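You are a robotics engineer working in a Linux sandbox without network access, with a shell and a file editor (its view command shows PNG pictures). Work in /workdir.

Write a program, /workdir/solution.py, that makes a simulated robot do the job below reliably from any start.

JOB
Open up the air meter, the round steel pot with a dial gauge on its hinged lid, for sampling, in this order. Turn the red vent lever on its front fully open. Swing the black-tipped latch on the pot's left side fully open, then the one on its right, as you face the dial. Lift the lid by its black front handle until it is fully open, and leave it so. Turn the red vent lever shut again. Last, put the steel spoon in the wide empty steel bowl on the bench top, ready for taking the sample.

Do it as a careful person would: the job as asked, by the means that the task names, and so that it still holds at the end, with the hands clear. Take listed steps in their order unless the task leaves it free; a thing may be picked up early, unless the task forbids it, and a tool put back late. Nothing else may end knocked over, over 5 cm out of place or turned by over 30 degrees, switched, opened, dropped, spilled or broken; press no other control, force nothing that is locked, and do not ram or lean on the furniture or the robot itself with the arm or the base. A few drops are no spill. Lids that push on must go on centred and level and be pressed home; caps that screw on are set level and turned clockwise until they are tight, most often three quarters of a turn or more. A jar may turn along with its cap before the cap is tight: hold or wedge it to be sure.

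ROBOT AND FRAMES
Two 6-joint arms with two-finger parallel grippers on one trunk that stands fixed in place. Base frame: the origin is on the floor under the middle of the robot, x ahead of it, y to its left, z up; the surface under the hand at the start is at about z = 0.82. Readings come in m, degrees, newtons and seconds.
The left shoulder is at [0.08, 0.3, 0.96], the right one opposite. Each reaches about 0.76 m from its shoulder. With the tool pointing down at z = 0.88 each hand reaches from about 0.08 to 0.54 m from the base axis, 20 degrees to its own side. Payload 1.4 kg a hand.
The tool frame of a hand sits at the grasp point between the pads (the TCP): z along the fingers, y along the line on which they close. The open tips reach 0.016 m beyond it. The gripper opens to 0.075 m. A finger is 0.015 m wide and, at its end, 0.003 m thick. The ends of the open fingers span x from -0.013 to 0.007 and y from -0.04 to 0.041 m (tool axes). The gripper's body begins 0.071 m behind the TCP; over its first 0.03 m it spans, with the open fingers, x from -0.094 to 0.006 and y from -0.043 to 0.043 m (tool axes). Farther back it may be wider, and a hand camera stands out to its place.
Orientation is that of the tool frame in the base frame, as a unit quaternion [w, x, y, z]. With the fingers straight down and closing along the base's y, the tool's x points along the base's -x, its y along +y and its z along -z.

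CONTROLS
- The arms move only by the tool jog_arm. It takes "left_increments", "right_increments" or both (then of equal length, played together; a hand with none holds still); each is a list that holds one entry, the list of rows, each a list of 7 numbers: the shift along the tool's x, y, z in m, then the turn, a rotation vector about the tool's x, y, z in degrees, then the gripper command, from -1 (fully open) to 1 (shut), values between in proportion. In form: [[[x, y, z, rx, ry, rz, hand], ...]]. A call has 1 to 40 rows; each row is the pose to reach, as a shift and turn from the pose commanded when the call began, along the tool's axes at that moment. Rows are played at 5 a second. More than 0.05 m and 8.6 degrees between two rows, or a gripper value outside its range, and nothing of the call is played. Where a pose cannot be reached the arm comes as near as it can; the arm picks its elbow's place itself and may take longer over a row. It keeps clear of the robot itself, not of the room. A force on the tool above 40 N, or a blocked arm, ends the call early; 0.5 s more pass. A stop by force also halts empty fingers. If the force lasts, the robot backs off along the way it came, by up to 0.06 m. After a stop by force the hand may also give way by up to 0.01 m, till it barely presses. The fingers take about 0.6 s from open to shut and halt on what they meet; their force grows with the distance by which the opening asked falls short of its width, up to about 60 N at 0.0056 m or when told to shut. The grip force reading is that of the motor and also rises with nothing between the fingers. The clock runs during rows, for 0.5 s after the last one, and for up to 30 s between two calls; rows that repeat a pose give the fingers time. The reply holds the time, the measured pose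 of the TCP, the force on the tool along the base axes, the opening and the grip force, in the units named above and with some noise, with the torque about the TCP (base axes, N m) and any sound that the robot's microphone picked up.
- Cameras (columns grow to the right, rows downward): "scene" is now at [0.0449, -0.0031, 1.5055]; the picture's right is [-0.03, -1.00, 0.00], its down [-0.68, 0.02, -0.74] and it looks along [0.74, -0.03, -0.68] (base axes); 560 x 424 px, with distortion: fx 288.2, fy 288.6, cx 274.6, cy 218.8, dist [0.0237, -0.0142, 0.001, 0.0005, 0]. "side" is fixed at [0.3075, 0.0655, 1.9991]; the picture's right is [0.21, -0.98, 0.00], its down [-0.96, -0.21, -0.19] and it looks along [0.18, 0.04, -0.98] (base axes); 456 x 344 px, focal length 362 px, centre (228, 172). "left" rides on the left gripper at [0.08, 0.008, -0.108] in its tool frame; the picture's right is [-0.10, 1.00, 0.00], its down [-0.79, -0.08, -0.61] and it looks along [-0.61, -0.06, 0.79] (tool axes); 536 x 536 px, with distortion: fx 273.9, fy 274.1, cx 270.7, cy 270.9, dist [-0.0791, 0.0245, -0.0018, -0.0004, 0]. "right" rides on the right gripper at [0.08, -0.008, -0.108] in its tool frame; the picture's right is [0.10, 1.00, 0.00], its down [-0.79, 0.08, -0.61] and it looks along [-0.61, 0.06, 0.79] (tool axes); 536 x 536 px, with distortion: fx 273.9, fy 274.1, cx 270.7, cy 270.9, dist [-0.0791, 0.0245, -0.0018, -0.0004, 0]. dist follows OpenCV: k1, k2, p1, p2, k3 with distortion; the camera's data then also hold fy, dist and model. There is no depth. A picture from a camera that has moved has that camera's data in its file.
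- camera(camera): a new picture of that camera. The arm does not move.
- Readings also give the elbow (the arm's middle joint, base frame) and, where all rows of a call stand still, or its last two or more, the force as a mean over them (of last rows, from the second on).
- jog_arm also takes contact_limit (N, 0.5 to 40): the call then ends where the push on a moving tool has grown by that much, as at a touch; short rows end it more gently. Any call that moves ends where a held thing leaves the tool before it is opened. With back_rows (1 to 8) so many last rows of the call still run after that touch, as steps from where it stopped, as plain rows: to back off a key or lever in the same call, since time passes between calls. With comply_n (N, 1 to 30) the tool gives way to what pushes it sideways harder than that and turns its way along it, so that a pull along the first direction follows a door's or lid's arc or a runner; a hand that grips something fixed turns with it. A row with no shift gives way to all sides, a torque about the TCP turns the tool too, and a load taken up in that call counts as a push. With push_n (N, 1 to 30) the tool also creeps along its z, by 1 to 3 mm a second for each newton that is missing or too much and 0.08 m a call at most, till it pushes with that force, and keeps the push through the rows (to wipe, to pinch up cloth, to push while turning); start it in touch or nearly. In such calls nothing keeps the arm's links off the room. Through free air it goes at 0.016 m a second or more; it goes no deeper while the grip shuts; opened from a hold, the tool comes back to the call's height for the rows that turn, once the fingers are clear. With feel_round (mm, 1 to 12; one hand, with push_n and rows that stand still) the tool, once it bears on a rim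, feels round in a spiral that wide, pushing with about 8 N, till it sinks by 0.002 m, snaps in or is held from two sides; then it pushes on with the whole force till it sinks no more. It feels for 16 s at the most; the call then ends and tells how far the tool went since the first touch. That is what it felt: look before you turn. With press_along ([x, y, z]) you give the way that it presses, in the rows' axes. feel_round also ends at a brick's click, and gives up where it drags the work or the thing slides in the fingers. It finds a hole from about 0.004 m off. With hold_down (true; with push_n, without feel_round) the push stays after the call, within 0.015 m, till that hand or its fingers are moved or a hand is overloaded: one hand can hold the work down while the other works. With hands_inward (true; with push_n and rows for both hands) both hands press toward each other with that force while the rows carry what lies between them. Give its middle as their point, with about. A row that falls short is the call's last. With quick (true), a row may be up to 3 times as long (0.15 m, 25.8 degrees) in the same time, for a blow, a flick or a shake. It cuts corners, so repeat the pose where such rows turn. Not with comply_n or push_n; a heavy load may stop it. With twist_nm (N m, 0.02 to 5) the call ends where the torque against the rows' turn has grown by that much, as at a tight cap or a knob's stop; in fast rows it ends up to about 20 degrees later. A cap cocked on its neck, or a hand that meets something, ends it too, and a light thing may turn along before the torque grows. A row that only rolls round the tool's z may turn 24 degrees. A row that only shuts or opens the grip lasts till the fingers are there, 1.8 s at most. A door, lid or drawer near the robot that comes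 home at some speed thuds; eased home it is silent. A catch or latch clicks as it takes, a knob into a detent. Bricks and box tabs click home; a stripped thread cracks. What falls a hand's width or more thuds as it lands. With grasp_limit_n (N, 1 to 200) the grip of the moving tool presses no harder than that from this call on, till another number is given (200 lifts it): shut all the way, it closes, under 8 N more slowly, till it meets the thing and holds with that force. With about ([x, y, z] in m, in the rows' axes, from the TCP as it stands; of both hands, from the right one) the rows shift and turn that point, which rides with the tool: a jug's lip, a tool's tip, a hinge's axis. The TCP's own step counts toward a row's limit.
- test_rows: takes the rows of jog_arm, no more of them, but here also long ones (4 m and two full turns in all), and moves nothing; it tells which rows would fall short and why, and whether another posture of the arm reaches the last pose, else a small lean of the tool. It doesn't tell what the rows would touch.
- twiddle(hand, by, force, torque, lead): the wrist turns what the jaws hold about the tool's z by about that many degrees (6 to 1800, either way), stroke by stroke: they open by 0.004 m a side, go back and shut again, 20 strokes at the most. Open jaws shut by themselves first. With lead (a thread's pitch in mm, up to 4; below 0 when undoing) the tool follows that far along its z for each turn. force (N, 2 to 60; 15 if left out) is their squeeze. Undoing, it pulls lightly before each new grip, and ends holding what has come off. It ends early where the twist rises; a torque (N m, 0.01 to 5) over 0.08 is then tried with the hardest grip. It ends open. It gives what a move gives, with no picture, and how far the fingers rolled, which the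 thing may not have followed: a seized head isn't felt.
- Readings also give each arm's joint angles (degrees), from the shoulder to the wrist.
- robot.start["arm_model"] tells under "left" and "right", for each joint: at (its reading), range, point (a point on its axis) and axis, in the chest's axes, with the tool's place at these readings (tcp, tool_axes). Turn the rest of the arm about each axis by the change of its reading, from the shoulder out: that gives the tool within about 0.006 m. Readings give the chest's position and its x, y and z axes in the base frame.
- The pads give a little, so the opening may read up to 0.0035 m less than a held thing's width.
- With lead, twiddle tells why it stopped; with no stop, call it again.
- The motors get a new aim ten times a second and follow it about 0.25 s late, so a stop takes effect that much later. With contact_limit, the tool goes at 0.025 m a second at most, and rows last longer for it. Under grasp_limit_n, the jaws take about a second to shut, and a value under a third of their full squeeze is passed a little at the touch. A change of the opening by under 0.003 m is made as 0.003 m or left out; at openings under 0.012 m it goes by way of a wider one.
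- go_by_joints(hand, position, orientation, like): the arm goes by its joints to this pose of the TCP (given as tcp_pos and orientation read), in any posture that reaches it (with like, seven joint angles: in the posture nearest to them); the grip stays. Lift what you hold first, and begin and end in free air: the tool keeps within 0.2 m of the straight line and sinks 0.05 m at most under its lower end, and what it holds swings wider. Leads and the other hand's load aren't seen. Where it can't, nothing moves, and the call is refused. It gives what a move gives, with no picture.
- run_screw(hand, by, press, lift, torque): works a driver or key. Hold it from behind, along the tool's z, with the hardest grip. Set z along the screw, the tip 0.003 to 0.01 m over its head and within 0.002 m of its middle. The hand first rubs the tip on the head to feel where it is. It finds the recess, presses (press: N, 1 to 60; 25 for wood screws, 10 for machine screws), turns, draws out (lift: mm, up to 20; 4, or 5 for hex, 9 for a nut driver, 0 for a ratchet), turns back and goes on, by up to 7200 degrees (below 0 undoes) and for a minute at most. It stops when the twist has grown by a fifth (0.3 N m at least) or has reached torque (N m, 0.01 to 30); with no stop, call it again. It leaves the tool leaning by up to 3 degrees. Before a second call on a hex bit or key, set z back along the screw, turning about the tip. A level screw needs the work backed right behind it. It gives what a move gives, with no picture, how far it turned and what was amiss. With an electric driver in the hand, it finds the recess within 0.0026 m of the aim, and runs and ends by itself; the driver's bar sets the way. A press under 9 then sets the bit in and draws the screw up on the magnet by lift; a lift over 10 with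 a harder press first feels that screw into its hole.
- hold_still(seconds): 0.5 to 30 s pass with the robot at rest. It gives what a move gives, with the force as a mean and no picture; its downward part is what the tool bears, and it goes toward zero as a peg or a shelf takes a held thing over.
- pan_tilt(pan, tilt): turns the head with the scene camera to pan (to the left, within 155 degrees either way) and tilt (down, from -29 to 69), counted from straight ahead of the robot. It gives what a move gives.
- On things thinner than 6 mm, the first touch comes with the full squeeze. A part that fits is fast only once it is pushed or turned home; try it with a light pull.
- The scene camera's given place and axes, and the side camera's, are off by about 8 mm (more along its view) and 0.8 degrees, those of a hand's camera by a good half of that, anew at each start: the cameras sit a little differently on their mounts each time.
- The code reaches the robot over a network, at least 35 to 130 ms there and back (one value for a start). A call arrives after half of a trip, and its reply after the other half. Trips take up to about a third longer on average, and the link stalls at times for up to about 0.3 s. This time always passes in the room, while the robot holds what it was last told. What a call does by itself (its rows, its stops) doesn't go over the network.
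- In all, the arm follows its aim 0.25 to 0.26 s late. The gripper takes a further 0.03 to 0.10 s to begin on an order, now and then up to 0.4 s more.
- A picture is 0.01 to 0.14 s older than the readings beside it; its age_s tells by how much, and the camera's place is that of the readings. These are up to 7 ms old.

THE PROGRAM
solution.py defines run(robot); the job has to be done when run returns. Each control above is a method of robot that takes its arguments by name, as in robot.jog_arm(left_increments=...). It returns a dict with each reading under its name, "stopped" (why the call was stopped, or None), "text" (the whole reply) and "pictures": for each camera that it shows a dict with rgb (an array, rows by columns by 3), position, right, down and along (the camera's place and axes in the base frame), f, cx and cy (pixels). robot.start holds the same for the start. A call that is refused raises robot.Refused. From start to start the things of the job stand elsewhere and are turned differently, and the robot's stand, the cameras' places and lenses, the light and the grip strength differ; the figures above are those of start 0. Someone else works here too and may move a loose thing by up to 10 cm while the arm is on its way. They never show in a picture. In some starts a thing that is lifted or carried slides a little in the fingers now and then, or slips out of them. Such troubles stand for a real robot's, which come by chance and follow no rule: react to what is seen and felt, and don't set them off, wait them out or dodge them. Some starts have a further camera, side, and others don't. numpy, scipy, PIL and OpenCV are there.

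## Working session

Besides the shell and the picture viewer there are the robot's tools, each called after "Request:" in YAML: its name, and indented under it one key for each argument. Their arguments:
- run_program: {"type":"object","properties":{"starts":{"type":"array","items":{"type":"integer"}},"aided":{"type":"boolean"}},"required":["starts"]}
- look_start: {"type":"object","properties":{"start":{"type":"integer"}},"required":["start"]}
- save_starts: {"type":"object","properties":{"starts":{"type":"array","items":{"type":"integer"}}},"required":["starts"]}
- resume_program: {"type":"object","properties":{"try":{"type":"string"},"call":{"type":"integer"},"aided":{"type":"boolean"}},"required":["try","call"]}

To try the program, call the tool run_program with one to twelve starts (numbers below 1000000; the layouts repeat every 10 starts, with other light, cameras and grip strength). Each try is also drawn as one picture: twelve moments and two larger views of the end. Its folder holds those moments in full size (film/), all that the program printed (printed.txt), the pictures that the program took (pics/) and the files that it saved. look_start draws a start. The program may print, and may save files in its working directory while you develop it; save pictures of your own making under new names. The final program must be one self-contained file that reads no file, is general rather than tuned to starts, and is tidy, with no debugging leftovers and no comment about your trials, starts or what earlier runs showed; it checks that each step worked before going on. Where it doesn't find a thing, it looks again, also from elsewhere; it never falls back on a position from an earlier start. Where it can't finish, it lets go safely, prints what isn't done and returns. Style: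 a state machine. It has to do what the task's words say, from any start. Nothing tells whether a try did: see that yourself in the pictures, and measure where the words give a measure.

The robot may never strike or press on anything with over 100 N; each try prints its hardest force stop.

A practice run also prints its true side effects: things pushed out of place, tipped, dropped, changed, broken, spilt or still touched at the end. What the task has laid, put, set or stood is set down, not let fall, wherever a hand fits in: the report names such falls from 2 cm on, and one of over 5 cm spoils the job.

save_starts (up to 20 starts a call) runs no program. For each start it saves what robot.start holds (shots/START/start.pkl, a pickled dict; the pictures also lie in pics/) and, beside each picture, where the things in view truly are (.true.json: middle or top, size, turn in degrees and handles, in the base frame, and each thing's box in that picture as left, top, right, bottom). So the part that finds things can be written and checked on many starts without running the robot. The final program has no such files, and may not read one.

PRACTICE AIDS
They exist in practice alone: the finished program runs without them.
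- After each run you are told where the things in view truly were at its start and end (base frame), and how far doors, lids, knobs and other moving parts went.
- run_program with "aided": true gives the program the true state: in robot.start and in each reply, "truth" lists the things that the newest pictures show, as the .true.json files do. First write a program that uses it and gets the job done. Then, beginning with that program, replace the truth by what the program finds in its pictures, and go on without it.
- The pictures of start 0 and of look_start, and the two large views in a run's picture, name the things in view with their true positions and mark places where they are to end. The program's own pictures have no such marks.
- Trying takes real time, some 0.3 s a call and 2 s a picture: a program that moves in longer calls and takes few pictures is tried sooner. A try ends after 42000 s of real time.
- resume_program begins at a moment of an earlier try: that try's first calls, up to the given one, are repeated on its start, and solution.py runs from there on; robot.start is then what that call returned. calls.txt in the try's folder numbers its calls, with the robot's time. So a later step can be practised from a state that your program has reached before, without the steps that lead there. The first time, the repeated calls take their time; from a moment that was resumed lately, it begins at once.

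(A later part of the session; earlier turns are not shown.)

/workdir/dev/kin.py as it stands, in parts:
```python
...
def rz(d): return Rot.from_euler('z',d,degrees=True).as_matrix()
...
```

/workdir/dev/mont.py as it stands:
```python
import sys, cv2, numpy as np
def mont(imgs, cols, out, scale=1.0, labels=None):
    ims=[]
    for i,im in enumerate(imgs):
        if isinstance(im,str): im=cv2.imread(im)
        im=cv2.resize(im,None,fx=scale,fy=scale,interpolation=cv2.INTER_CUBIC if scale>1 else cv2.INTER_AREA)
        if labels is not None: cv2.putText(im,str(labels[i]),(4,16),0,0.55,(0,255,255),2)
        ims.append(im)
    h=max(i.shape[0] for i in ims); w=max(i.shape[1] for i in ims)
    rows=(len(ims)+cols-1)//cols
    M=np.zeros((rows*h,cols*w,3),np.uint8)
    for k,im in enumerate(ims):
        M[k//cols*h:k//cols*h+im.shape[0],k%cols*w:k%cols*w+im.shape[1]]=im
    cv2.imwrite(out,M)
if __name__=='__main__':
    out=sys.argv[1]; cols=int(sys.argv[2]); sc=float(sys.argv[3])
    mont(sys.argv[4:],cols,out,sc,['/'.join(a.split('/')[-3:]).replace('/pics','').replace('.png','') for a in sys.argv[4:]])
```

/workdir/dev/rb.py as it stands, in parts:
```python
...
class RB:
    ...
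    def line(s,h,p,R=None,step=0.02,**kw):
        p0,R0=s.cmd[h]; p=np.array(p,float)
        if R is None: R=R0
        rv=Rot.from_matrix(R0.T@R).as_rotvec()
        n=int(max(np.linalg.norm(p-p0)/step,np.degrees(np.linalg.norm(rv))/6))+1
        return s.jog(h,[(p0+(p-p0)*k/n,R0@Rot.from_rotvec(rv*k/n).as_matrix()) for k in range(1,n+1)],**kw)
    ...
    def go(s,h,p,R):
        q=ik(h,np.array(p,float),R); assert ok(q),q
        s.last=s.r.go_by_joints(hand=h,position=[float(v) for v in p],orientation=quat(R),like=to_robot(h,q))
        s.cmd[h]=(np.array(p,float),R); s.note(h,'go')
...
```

```bash
cd /workdir; cat > dev/dump.py <<'E'
import pickle,sys,cv2,os
from mont import mont
L=pickle.load(open(sys.argv[1]+'/log.pkl','rb'))
idx=[int(i) for i in sys.argv[4].split(',')]
ims=[L[i][2]['pictures'][L[i][0]]['rgb'][:,:,::-1].copy() for i in idx]
ims=[im if L[i][0]=='scene' else im[::-1,::-1].copy() for i,im in zip(idx,ims)]
mont(ims,int(sys.argv[3]),sys.argv[2],float(sys.argv[5]) if len(sys.argv)>5 else 1,idx)
E
python3 dev/dump.py runs/003_start0 tmp/m.png 3 1,2,3,4,5,6; python3 dev/dump.py runs/003_start0 tmp/m2.png 3 7,8,10,12,13,14
```

```text
(no output)
```

View /workdir/tmp/m.png

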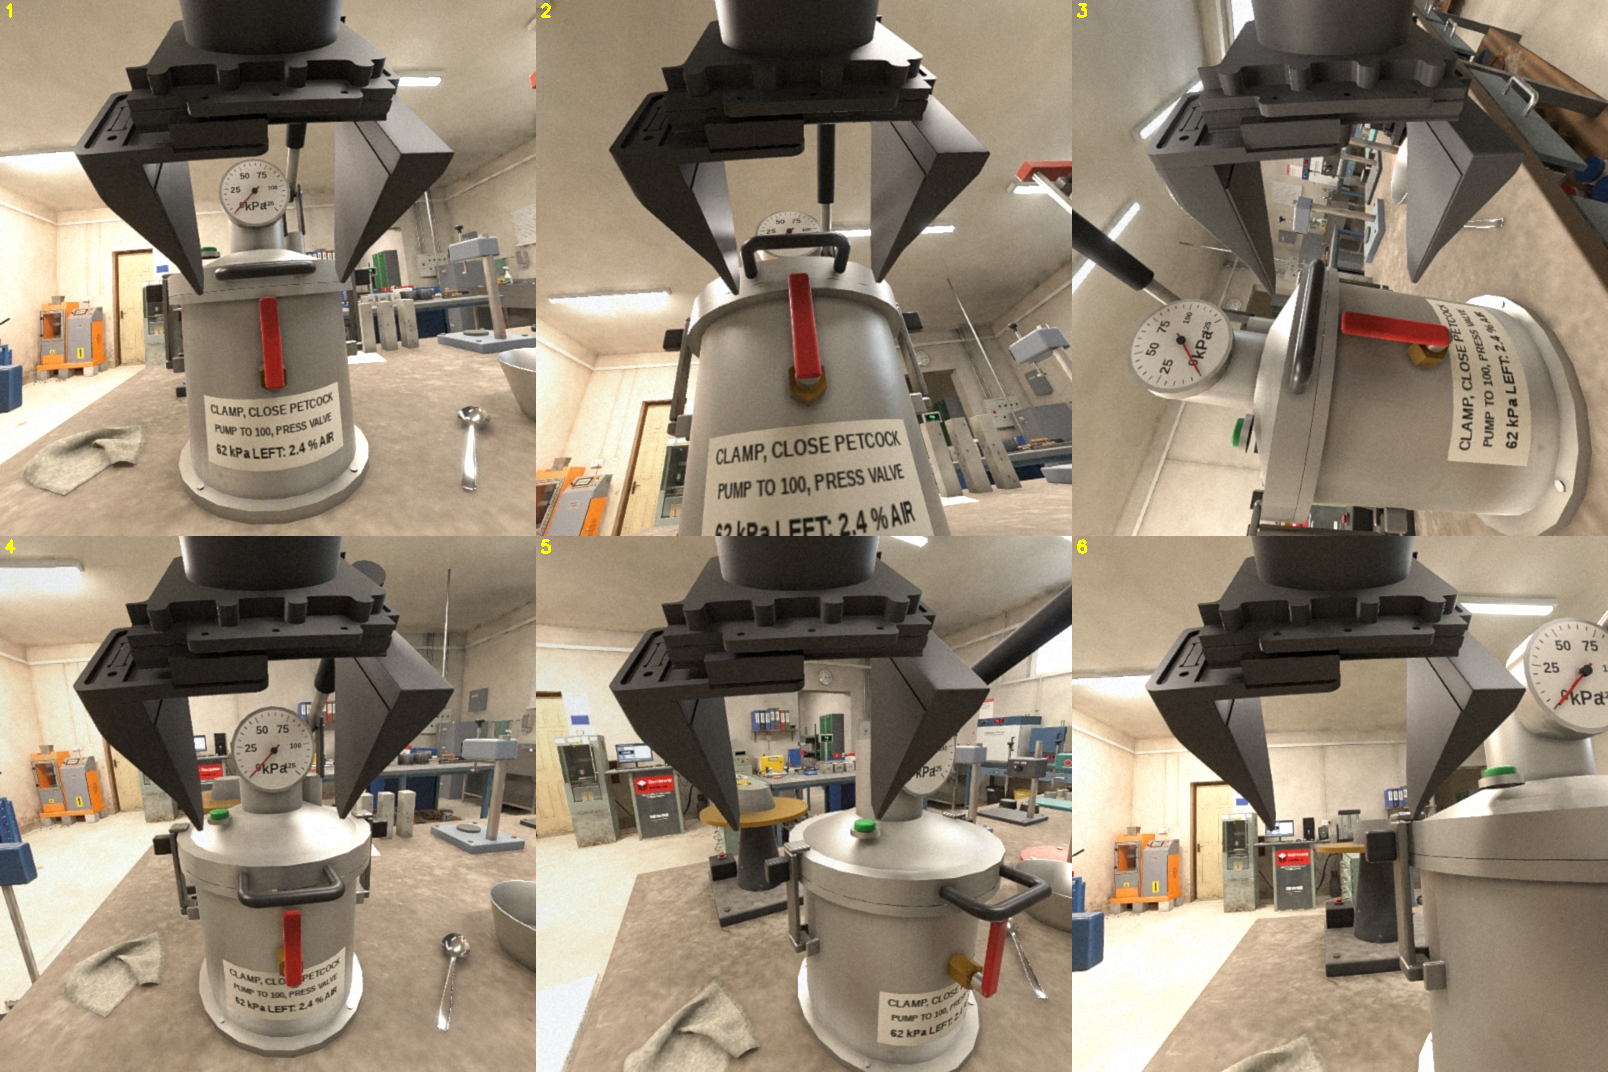

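View /workdir/tmp/m2.png

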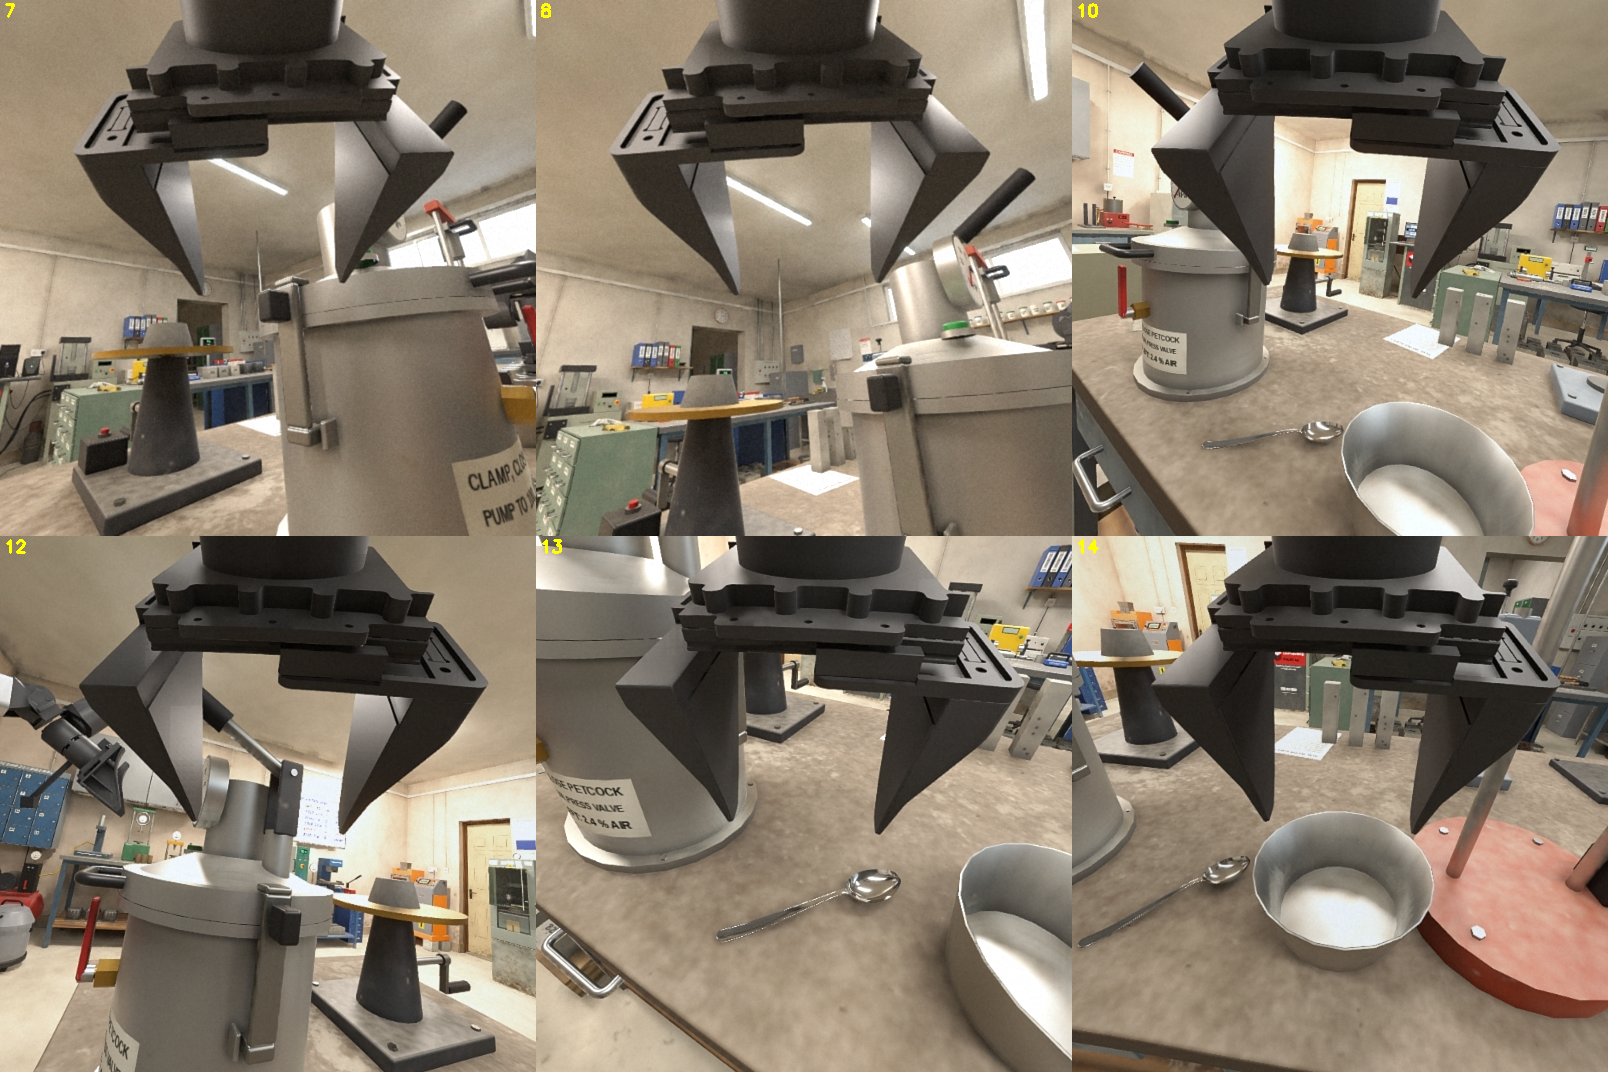

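View /workdir/runs/003_start0/film.png

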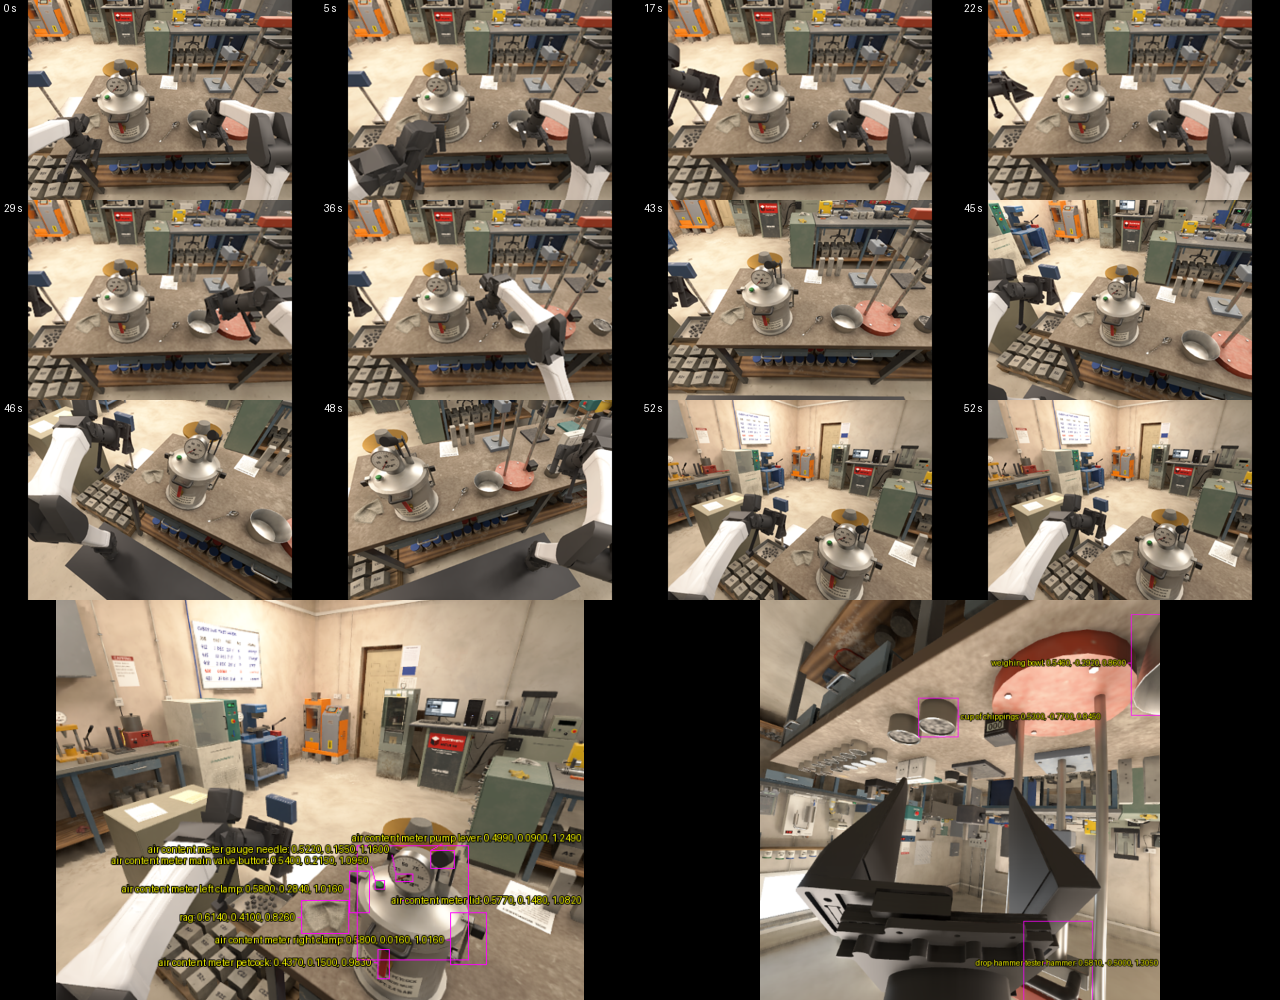

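```bash
cd /workdir; cat > dev/crop.py <<'E'
import pickle,sys,cv2,numpy as np
from mont import mont
L=pickle.load(open(sys.argv[1]+'/log.pkl','rb'))
ims=[]
for a in sys.argv[4:]:
    i,x0,y0,w,h,s=[int(v) for v in a.split(',')]
    im=L[i][2]['pictures'][L[i][0]]['rgb'][:,:,::-1]
    if L[i][0]!='scene': im=im[::-1,::-1]
    c=cv2.resize(im[y0:y0+h,x0:x0+w],None,fx=s,fy=s,interpolation=cv2.INTER_CUBIC)
    c=(255*(c/255.)**0.8).astype(np.uint8)
    for x in range((x0+19)//20*20,x0+w,20): cv2.line(c,(int((x-x0+.5)*s),0),(int((x-x0+.5)*s),8),(255,0,0),1); cv2.putText(c,str(x),(int((x-x0)*s)-8,20),0,0.4,(255,0,0))
    for y in range((y0+19)//20*20,y0+h,20): cv2.line(c,(0,int((y-y0+.5)*s)),(8,int((y-y0+.5)*s)),(255,0,0),1); cv2.putText(c,str(y),(10,int((y-y0)*s)+6),0,0.4,(255,0,0))
    ims.append(c)
mont(ims,int(sys.argv[3]),sys.argv[2])
E
python3 dev/crop.py runs/003_start0 tmp/m.png 4 6,280,265,100,200,4 7,245,265,100,200,4 12,215,335,100,200,4 5,395,320,130,160,3
```

```text
(no output)
```

View /workdir/tmp/m.png

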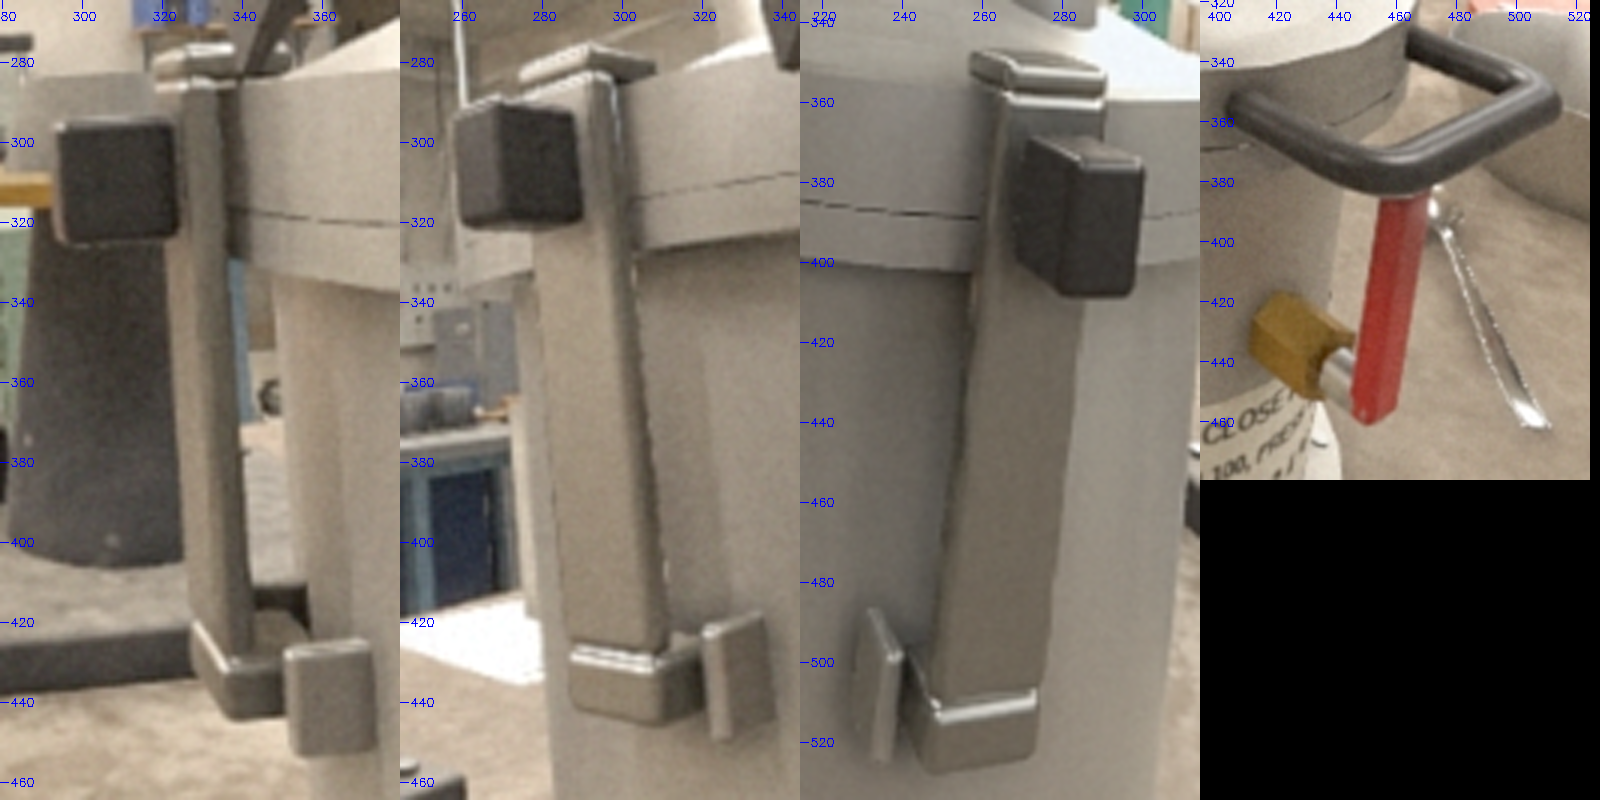

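```bash
cd /workdir; cat > dev/vis.py <<'E'
import cv2, numpy as np
from kin import *
def unit(v):
    v=np.asarray(v,float); return v/np.maximum(np.linalg.norm(v,axis=-1,keepdims=True),1e-12)
def frame(p=(0,0,0),R=None):
    T=np.eye(4); T[:3,3]=p
    if R is not None: T[:3,:3]=R
    return T
inv=np.linalg.inv
def apply(T,P): return np.asarray(P,float)@T[:3,:3].T+T[:3,3]
def turn(pivot,axis,deg):
    R=Rot.from_rotvec(np.radians(deg)*np.asarray(axis,float)).as_matrix(); return frame(pivot-R@pivot,R)
def twist(x,about=np.zeros(3)):
    R=Rot.from_rotvec(x[3:6]).as_matrix(); return frame(x[:3]+about-R@about,R)
ANY,DARK,BRIGHT,RED,GREEN=range(5)
class View:
    def __init__(s,pic):
        s.rgb=pic['rgb']; s.h,s.w=s.rgb.shape[:2]
        s.pose=frame(pic['position'],Rot.from_matrix(np.c_[pic['right'],pic['down'],pic['along']]).as_matrix())
        s.f=np.array([pic['f'],pic.get('fy',pic['f'])]); s.c=np.array([pic['cx'],pic['cy']])-0.5
        s.dist=np.array(pic.get('dist',np.zeros(5)),float)
        im=cv2.GaussianBlur(s.rgb.astype(np.float32),(0,0),0.8)
        r,g,b=np.moveaxis(np.sqrt(im+8),2,0); L=(r+g+b)/3
        ch=[L,L,-L,g-r,r-g]
        s.grad=np.stack([np.dstack([cv2.Scharr(c,-1,1,0),cv2.Scharr(c,-1,0,1)])/32 for c in ch])
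    def project(s,C):
        z=np.maximum(C[...,2],1e-3); x=np.clip(C[...,0]/z,-1.8,1.8); y=np.clip(C[...,1]/z,-1.8,1.8)
        k1,k2,p1,p2,k3=s.dist; r=np.minimum(x*x+y*y,3.0); k=1+r*(k1+r*(k2+r*k3))
        return np.stack([x*k+2*p1*x*y+p2*(r+2*x*x),y*k+p1*(r+2*y*y)+2*p2*x*y],-1)*s.f+s.c
    def rays(s,px):
        K=np.array([[s.f[0],0,s.c[0]],[0,s.f[1],s.c[1]],[0,0,1]])
        n=cv2.undistortPoints(np.asarray(px,float).reshape(-1,1,2),K,s.dist)[:,0]
        return np.c_[n,np.ones(len(n))]
class Box:
    def __init__(s,lo,hi,shade=ANY,T=np.eye(4),weight=1):
        s.T=T@frame((np.array(lo)+hi)/2); s.half=np.abs(np.array(hi)-lo)/2; s.shade=shade; s.weight=weight
    def distance(s,P):
        q=np.abs((P-s.T[:3,3])@s.T[:3,:3])-s.half
        return np.linalg.norm(np.maximum(q,0),axis=-1)+np.minimum(q.max(-1),0)
    def edges(s,eye):
        e=apply(inv(s.T),eye); out=[]; I=np.eye(3)
        for i in range(3):
            j,k=(i+1)%3,(i+2)%3
            n=3 if s.half[i]<0.0075 else 5 if s.half[i]<0.02 else 14
            t=(np.arange(n)+1)/(n+1)*2-1
            for a in(-1,1):
                for b in(-1,1):
                    fa,fb=a*e[j]>s.half[j],b*e[k]>s.half[k]
                    P=t[:,None]*s.half[i]*I[i]+a*s.half[j]*I[j]+b*s.half[k]*I[k]
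                    out.append(np.c_[apply(s.T,P),np.tile(np.r_[s.T[:3,i],s.T[:3,:3]@(a*I[j]+b*I[k]),s.shade,s.weight*(fa!=fb)],(n,1))])
        return np.vstack(out)
class Round:
    def __init__(s,a,b,r,r2=None,shade=ANY,T=np.eye(4),weight=1,ends=(1,1),n=(12,6)):
        s.a=apply(T,a); s.b=apply(T,b); s.r=(r,r if r2 is None else r2); s.shade=shade; s.weight=weight; s.ends=ends; s.n=n
        s.len=np.linalg.norm(s.b-s.a); s.u=(s.b-s.a)/s.len
    def distance(s,P):
        h=(P-s.a)@s.u; rad=np.sqrt(np.maximum(((P-s.a)**2).sum(-1)-h*h,0))
        dr=(rad-np.interp(h,(0,s.len),s.r))*s.len/np.hypot(s.len,s.r[0]-s.r[1]); dh=np.abs(h-s.len/2)-s.len/2
        return np.hypot(np.maximum(dr,0),np.maximum(dh,0))+np.minimum(np.maximum(dr,dh),0)
    def edges(s,eye):
        e=eye-s.a; h=e@s.u; d=np.linalg.norm(e-h*s.u); v=unit(e-h*s.u); w=np.cross(s.u,v); out=[]
        lim=(s.r[0]+(s.r[1]-s.r[0])*h/s.len)/max(d,1e-6)
        t=(np.arange(s.n[1])+.5)/s.n[1]; c=np.clip(lim,-1,1)
        for sg in(-1,1):
            N=c*v+sg*np.sqrt(1-c*c)*w; p0=s.a+s.r[0]*N; p1=s.b+s.r[1]*N
            out.append(np.c_[p0+t[:,None]*(p1-p0),np.tile(np.r_[unit(p1-p0),N,s.shade,s.weight*(abs(lim)<1)],(len(t),1))])
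        an=(np.arange(s.n[0])+.5)*2*np.pi/s.n[0]; N=np.cos(an)[:,None]*v+np.sin(an)[:,None]*w
        for c0,r,sg,cap,on in((s.a,s.r[0],-1,h<0,s.ends[0]),(s.b,s.r[1],1,h>s.len,s.ends[1])):
            if on:
                side=np.cos(an)>lim
                out.append(np.c_[c0+r*N,np.cross(s.u,N),N+sg*s.u,np.full(len(an),s.shade),s.weight*((side|cap) if s.shade==ANY else side!=cap)])
        return np.vstack(out)
class Label:
    def __init__(s,r,half,z0,z1): s.p=r,half,z0,z1
    def distance(s,P): return np.ones(P.shape[:-1])
    def edges(s,eye):
        r,half,z0,z1=s.p; out=[]
        for a in np.linspace(-.92,.92,14)*half:
            for z,sg in((z0,-1),(z1,1)): out.append([-r*np.cos(a),r*np.sin(a),z,np.sin(a),np.cos(a),0,0,0,sg,BRIGHT,1])
        for z in np.linspace(z0,z1,8)[1:-1]:
            for sg in(-1,1): out.append([-r*np.cos(half),sg*r*np.sin(half),z,0,0,1,np.sin(half),sg*np.cos(half),0,BRIGHT,1])
        return np.array(out)
D0=dict(pot_r=.11,base_r=.13,base_h=.012,fl_r=.124,fl_z0=.212,fl_z1=.243,lev_x0=-.148,lev_x1=-.14,lev_w=.0065,lev_z0=.128,lev_z1=.203,
 h_x=-.158,h_y=.035,h_z=.233,h_r=.0055,tip_x=.006,tip_y0=.138,tip_y1=.158,tip_z0=.218,tip_z1=.238,bar_x=.01,bar_y0=.13,bar_y1=.136,bar_z0=.125,bar_z1=.249,
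 but_r=.01,but_z0=.271,but_z1=.279,g_x0=-.058,g_x1=-.035,g_r=.046,ch_r=.04,ch_z=.37,lab_a=.62,lab_z0=.045,lab_z1=.108,pump_r=.012,pump_0=.0,pump_1=.09,pump_z=.429)
def meter(D,lever=0,left=0,right=0,lid=0):
    class d: pass
    d.__dict__; [setattr(d,k,v) for k,v in D.items()]
    TL=turn(np.array([.133,0,.235]),(0,1,0),lid); TV=turn(np.array([0,0,.135]),(1,0,0),lever)
    pu=np.array([-np.cos(np.radians(28)),0,np.sin(np.radians(28))]); pc=np.array([-.081,-.06,d.pump_z])
    S=[Round((0,0,d.base_h),(0,0,d.fl_z0),d.pot_r,ends=(0,0),n=(0,16),weight=.5),Round((0,0,0),(0,0,d.base_h),d.base_r,n=(48,1),weight=.5),
       Round((0,0,d.fl_z0),(0,0,.221),d.fl_r,ends=(1,0),n=(64,1),weight=.5),Round((0,0,.221),(0,0,d.fl_z1),d.fl_r,T=TL,ends=(0,1),n=(64,3),weight=.5),
       Round((0,0,d.fl_z1),(0,0,.275),.11,.04,T=TL,weight=0),Round((0,0,.275),(0,0,d.ch_z),d.ch_r,T=TL,ends=(0,1),n=(20,6),weight=.5),
       Round((d.g_x0,0,.345),(d.g_x1,0,.345),d.g_r,T=TL,ends=(1,0),n=(32,2),weight=.7),Round((-.04,.065,d.but_z0),(-.04,.065,d.but_z1),d.but_r,shade=GREEN,T=TL,n=(14,2),weight=1.5),
       Round(pc+d.pump_0*pu,pc+d.pump_1*pu,d.pump_r,shade=DARK,T=TL,n=(10,8)),
       Round((d.h_x,-d.h_y+.008,d.h_z),(d.h_x,d.h_y-.008,d.h_z),d.h_r,shade=DARK,T=TL,ends=(0,0),n=(0,12)),
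       Box((d.lev_x0,-d.lev_w,d.lev_z0),(d.lev_x1,d.lev_w,d.lev_z1),RED,TV,1.5),Label(d.pot_r+.001,d.lab_a,d.lab_z0,d.lab_z1)]
    for sg,an in((1,left),(-1,right)):
        T=turn(np.array([0,sg*.118,.13]),(-sg,0,0),an)
        S+=[Round((d.h_x+.008,sg*d.h_y,d.h_z),(-.12,sg*d.h_y,d.h_z),d.h_r,shade=DARK,T=TL,ends=(0,0),n=(0,6)),
            Box((-d.tip_x,sg*d.tip_y0,d.tip_z0),(d.tip_x,sg*d.tip_y1,d.tip_z1),DARK,T,1.5),Box((-d.bar_x,sg*d.bar_y0,d.bar_z0),(d.bar_x,sg*d.bar_y1,d.bar_z1),ANY,T,.7)]
    return S
def distance(S,P): return np.min([s.distance(P) for s in S],axis=0)
def all_edges(S,eye): return np.vstack([s.edges(eye) for s in S])
def visible(S,eye,E):
    idx=np.flatnonzero(E[:,10]>0); P=E[idx,:3]; u=unit(eye-P)
    t=np.minimum(np.cumsum(np.geomspace(.003,.02,26))[:,None],np.linalg.norm(eye-P,axis=1))
    return idx[distance(S,P+t[...,None]*u).min(0)>-.0003]
def image_edges(v,T,E):
    C=apply(T,E[:,:3]); p=v.project(C)
    t=unit(v.project(C+1e-4*E[:,3:6]@T[:3,:3].T)-p); n=np.c_[t[:,1],-t[:,0]]
    n*=np.where(((v.project(C+1e-4*E[:,6:9]@T[:3,:3].T)-p)*n).sum(1)<0,-1,1)[:,None]
    return p,n,C
def inside(v,p,mask=None,m=3):
    k=(p[:,0]>m)&(p[:,0]<v.w-1-m)&(p[:,1]>m)&(p[:,1]<v.h-1-m)
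    if mask is not None:
        q=np.clip(np.rint(p).astype(int),0,[v.w-1,v.h-1]); k&=~mask[q[:,1],q[:,0]]
    return k
def sample(v,sh,Q):
    out=np.zeros(Q.shape,np.float32); Q=Q.astype(np.float32)
    for c in np.unique(sh):
        k=sh==c; out[k]=cv2.remap(v.grad[c],Q[k][...,0],Q[k][...,1],cv2.INTER_LINEAR)
    return out
def search(v,E,p,n,reach):
    s=np.arange(-reach,reach+.1,.25); sh=E[:,9].astype(int)
    g=sample(v,sh,p[:,None]+s[:,None]*n[:,None]); a=(g*n[:,None]).sum(-1)
    a=np.where(sh[:,None]==ANY,np.abs(a),np.maximum(a,0)); a=a*(a/(np.linalg.norm(g,axis=-1)+1e-6))**4
    pk=np.zeros_like(a); pk[:,1:-1]=a[:,1:-1]*((a[:,1:-1]>=a[:,2:])&(a[:,1:-1]>a[:,:-2]))
    k=(pk/(pk+.4)*np.exp(-.5*(s/reach)**2)).argmax(1); i=np.arange(len(k)); st=pk[i,k]
    win=a**2*(np.abs(s-s[k][:,None])<1.6)
    return (win*s).sum(1)/(win.sum(1)+1e-9),st**2/(st**2+.15**2)
def coarse(v,S,T,mask,reach=64):
    eye=inv(T)[:3,3]; E=all_edges(S,eye); E=E[visible(S,eye,E)]
    G=np.stack([cv2.GaussianBlur(g,(0,0),1.8)[::2,::2] for g in v.grad]); G/=np.linalg.norm(G,axis=-1,keepdims=True)+.08
    if mask is not None: G[:,mask[::2,::2]]=0
    r=reach//2; G=np.pad(G,((0,0),(2*r,2*r),(2*r,2*r),(0,0))); GX,GY=np.ascontiguousarray(G[...,0]),np.ascontiguousarray(G[...,1]); best=(-1,)
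    for roll in(-5,-2.5,0,2.5,5):
        for dz in(-.012,0,.012):
            T1=frame((0,0,dz),rz(roll))@T; p,n,C=image_edges(v,T1,E); k=inside(v,p,None,-reach+2); acc=np.zeros((2*r+1,2*r+1),np.float32)
            for (x,y),nn,e in zip(np.rint(p[k]/2).astype(int)+r,n[k].astype(np.float32),E[k]):
                c=int(e[9]); a=GX[c,y:y+2*r+1,x:x+2*r+1]*nn[0]+GY[c,y:y+2*r+1,x:x+2*r+1]*nn[1]
                acc+=np.float32(e[10])*(a*a if c==ANY else a*np.abs(a))
            if acc.max()>best[0]:
                y,x=np.unravel_index(acc.argmax(),acc.shape); best=(acc.max(),T1,p[k],np.array([x-r,y-r])*2.)
    _,T1,p,sh=best; p=p[inside(v,p+sh,mask)]
    R=Rot.align_vectors(unit(v.rays(p+sh)),unit(v.rays(p)))[0].as_matrix()
    return frame((0,0,0),R)@T1
def refine(v,S,T,T0,mask,sig=(.012,.07),reaches=(10,8,6,5,4,3,3)):
    for reach in reaches:
        eye=inv(T)[:3,3]; EA=all_edges(S,eye); idx=visible(S,eye,EA); p,n,C=image_edges(v,T,EA[idx]); k=inside(v,p,mask); idx,p,n,C=idx[k],p[k],n[k],C[k]; E=EA[idx]
        off,st=search(v,E,p,n,reach)
        J=np.stack([((v.project(apply(twist(1e-5*d),C))-p)*n).sum(1)/1e-5 for d in np.eye(6)],1)
        Dv=T@inv(T0); dev=np.r_[Dv[:3,3],Rot.from_matrix(Dv[:3,:3]).as_rotvec()]; Pr=np.diag(np.repeat(sig,3)**-2.)*9; x=np.zeros(6)
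        for _ in range(6):
            res=off-J@x; w=E[:,10]*st/(1+(res/(reach/4))**2)**2
            H=J.T@(J*w[:,None])+Pr; x=np.linalg.solve(H,J.T@(w*off)-Pr@dev)
        T=twist(x)@T
    return T,dict(idx=idx,q=p+off[:,None]*n,n=n,w=E[:,10]*st,score=(E[:,10]*st*(np.abs(res)<1.5)).sum()/E[:,10].sum(),H=H/9,res=res)
def draw(v,S,T,mask=None,sc=2,col=(0,255,0),im=None):
    if im is None: im=cv2.resize(v.rgb[:,:,::-1],None,fx=sc,fy=sc,interpolation=cv2.INTER_CUBIC)
    eye=inv(T)[:3,3]; E=all_edges(S,eye); E=E[visible(S,eye,E)]; p,n,C=image_edges(v,T,E)
    for a in p[inside(v,p,mask)]: cv2.circle(im,tuple(np.rint(((a+.5)*sc-.5)*8).astype(int)),8,col,-1,cv2.LINE_AA,3)
    return im
E
cat > dev/fit0.py <<'E'
from vis import *
from mont import mont
import pickle,time
L=pickle.load(open('../runs/003_start0/log.pkl','rb'))
masks={}
for h in('left','right'):
    ims=np.stack([l[2]['pictures'][h]['rgb'].astype(float) for l in L if l[0]==h])
    m=np.zeros((536,536),np.uint8)
    poly=np.array([(185,0),(180,22),(122,70),(125,92),(103,96),(72,156),(104,203),(200,298),(207,292),(192,163),(272,155),(272,124),(332,120),(337,285),(348,285),(372,243),(430,188),(457,152),(400,94),(402,70),(342,8),(340,0)])
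    if h=='right': poly=np.array([(185,0),(183,30),(138,66),(122,105),(80,153),(110,192),(165,245),(192,287),(203,285),(207,117),(277,118),(277,152),(352,160),(338,295),(347,298),(460,205),(490,150),(457,92),(432,86),(436,60),(372,8),(370,0)])
    cv2.fillPoly(m,[535-poly],1); masks[h]=cv2.dilate(m,np.ones((9,9)))>0
S=meter(D0); out=[]; res=[]
for i in [1,2,3,4,5,6,7,8,9,10,11,12]:
    h=L[i][0]; v=View(L[i][2]['pictures'][h]); T0=inv(v.pose)@frame((.58,.15,.82))
    t=time.time(); T=coarse(v,S,T0,masks[h]); t1=time.time(); T,info=refine(v,S,T,T0,masks[h])
    cam=frame((.58,.15,.82))@inv(T); tcp=np.array(L[i][3][h+'_tcp_pos']); Er=cam@inv(v.pose)
    print(i,round(t1-t,2),round(time.time()-t1,2),'score %.2f'%info['score'],len(info['idx']),'tcp err',((apply(Er,tcp)-tcp)*1000).round(1),'rot',np.degrees(Rot.from_matrix(Er[:3,:3]).as_rotvec()).round(1))
    im=draw(v,S,T0,masks[h],1,(255,0,0)); out.append(draw(v,S,T,masks[h],1,im=im)[::-1,::-1].copy()); res.append((i,T))
mont(out,4,'../tmp/m.png',0.9); pickle.dump((res,masks),open('../tmp/fit0.pkl','wb'))
E
cd dev; python3 fit0.py
```

```text
1 0.12 0.13 score 0.50 385 tcp err [-10.9   7.3  -6.9] rot [-0.2  1.3 -0.5]
2 0.1 0.13 score 0.60 351 tcp err [ 0.2  4.9 -6.6] rot [ 0.3 -0.1 -0.9]
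3 0.11 0.13 score 0.46 400 tcp err [-6.5  9.3  4.2] rot [ 0.5  0.4 -0.7]
4 0.11 0.13 score 0.53 433 tcp err [-9.6  3.2 -2. ] rot [-0.4  1.9 -0.1]
5 0.11 0.14 score 0.53 398 tcp err [-6.2  6.9  0.9] rot [-1.1  1.1 -0. ]
6 0.07 0.11 score 0.53 170 tcp err [-5.   6.7 -4.2] rot [-1.2  1.3 -0.7]
7 0.11 0.14 score 0.47 244 tcp err [-2.   7.2 -3.9] rot [-1.9  0.2 -0.7]
8 0.09 0.13 score 0.45 195 tcp err [-2.   1.1 -0.3] rot [-1.4  1.1  0.7]
9 0.07 0.13 score 0.69 181 tcp err [-3.7  1.7  3.3] rot [-0.6  0.8 -0.7]
10 0.11 0.14 score 0.57 314 tcp err [-4.  -2.7 -1.1] rot [-2.  -0.2 -0.3]
11 0.11 0.13 score 0.48 324 tcp err [-2.7 -6.   0.6] rot [-2.2 -0.9  0.3]
12 0.1 0.14 score 0.45 285 tcp err [-4.9  6.1 -2.8] rot [-2.  -3.5 -0.2]
```

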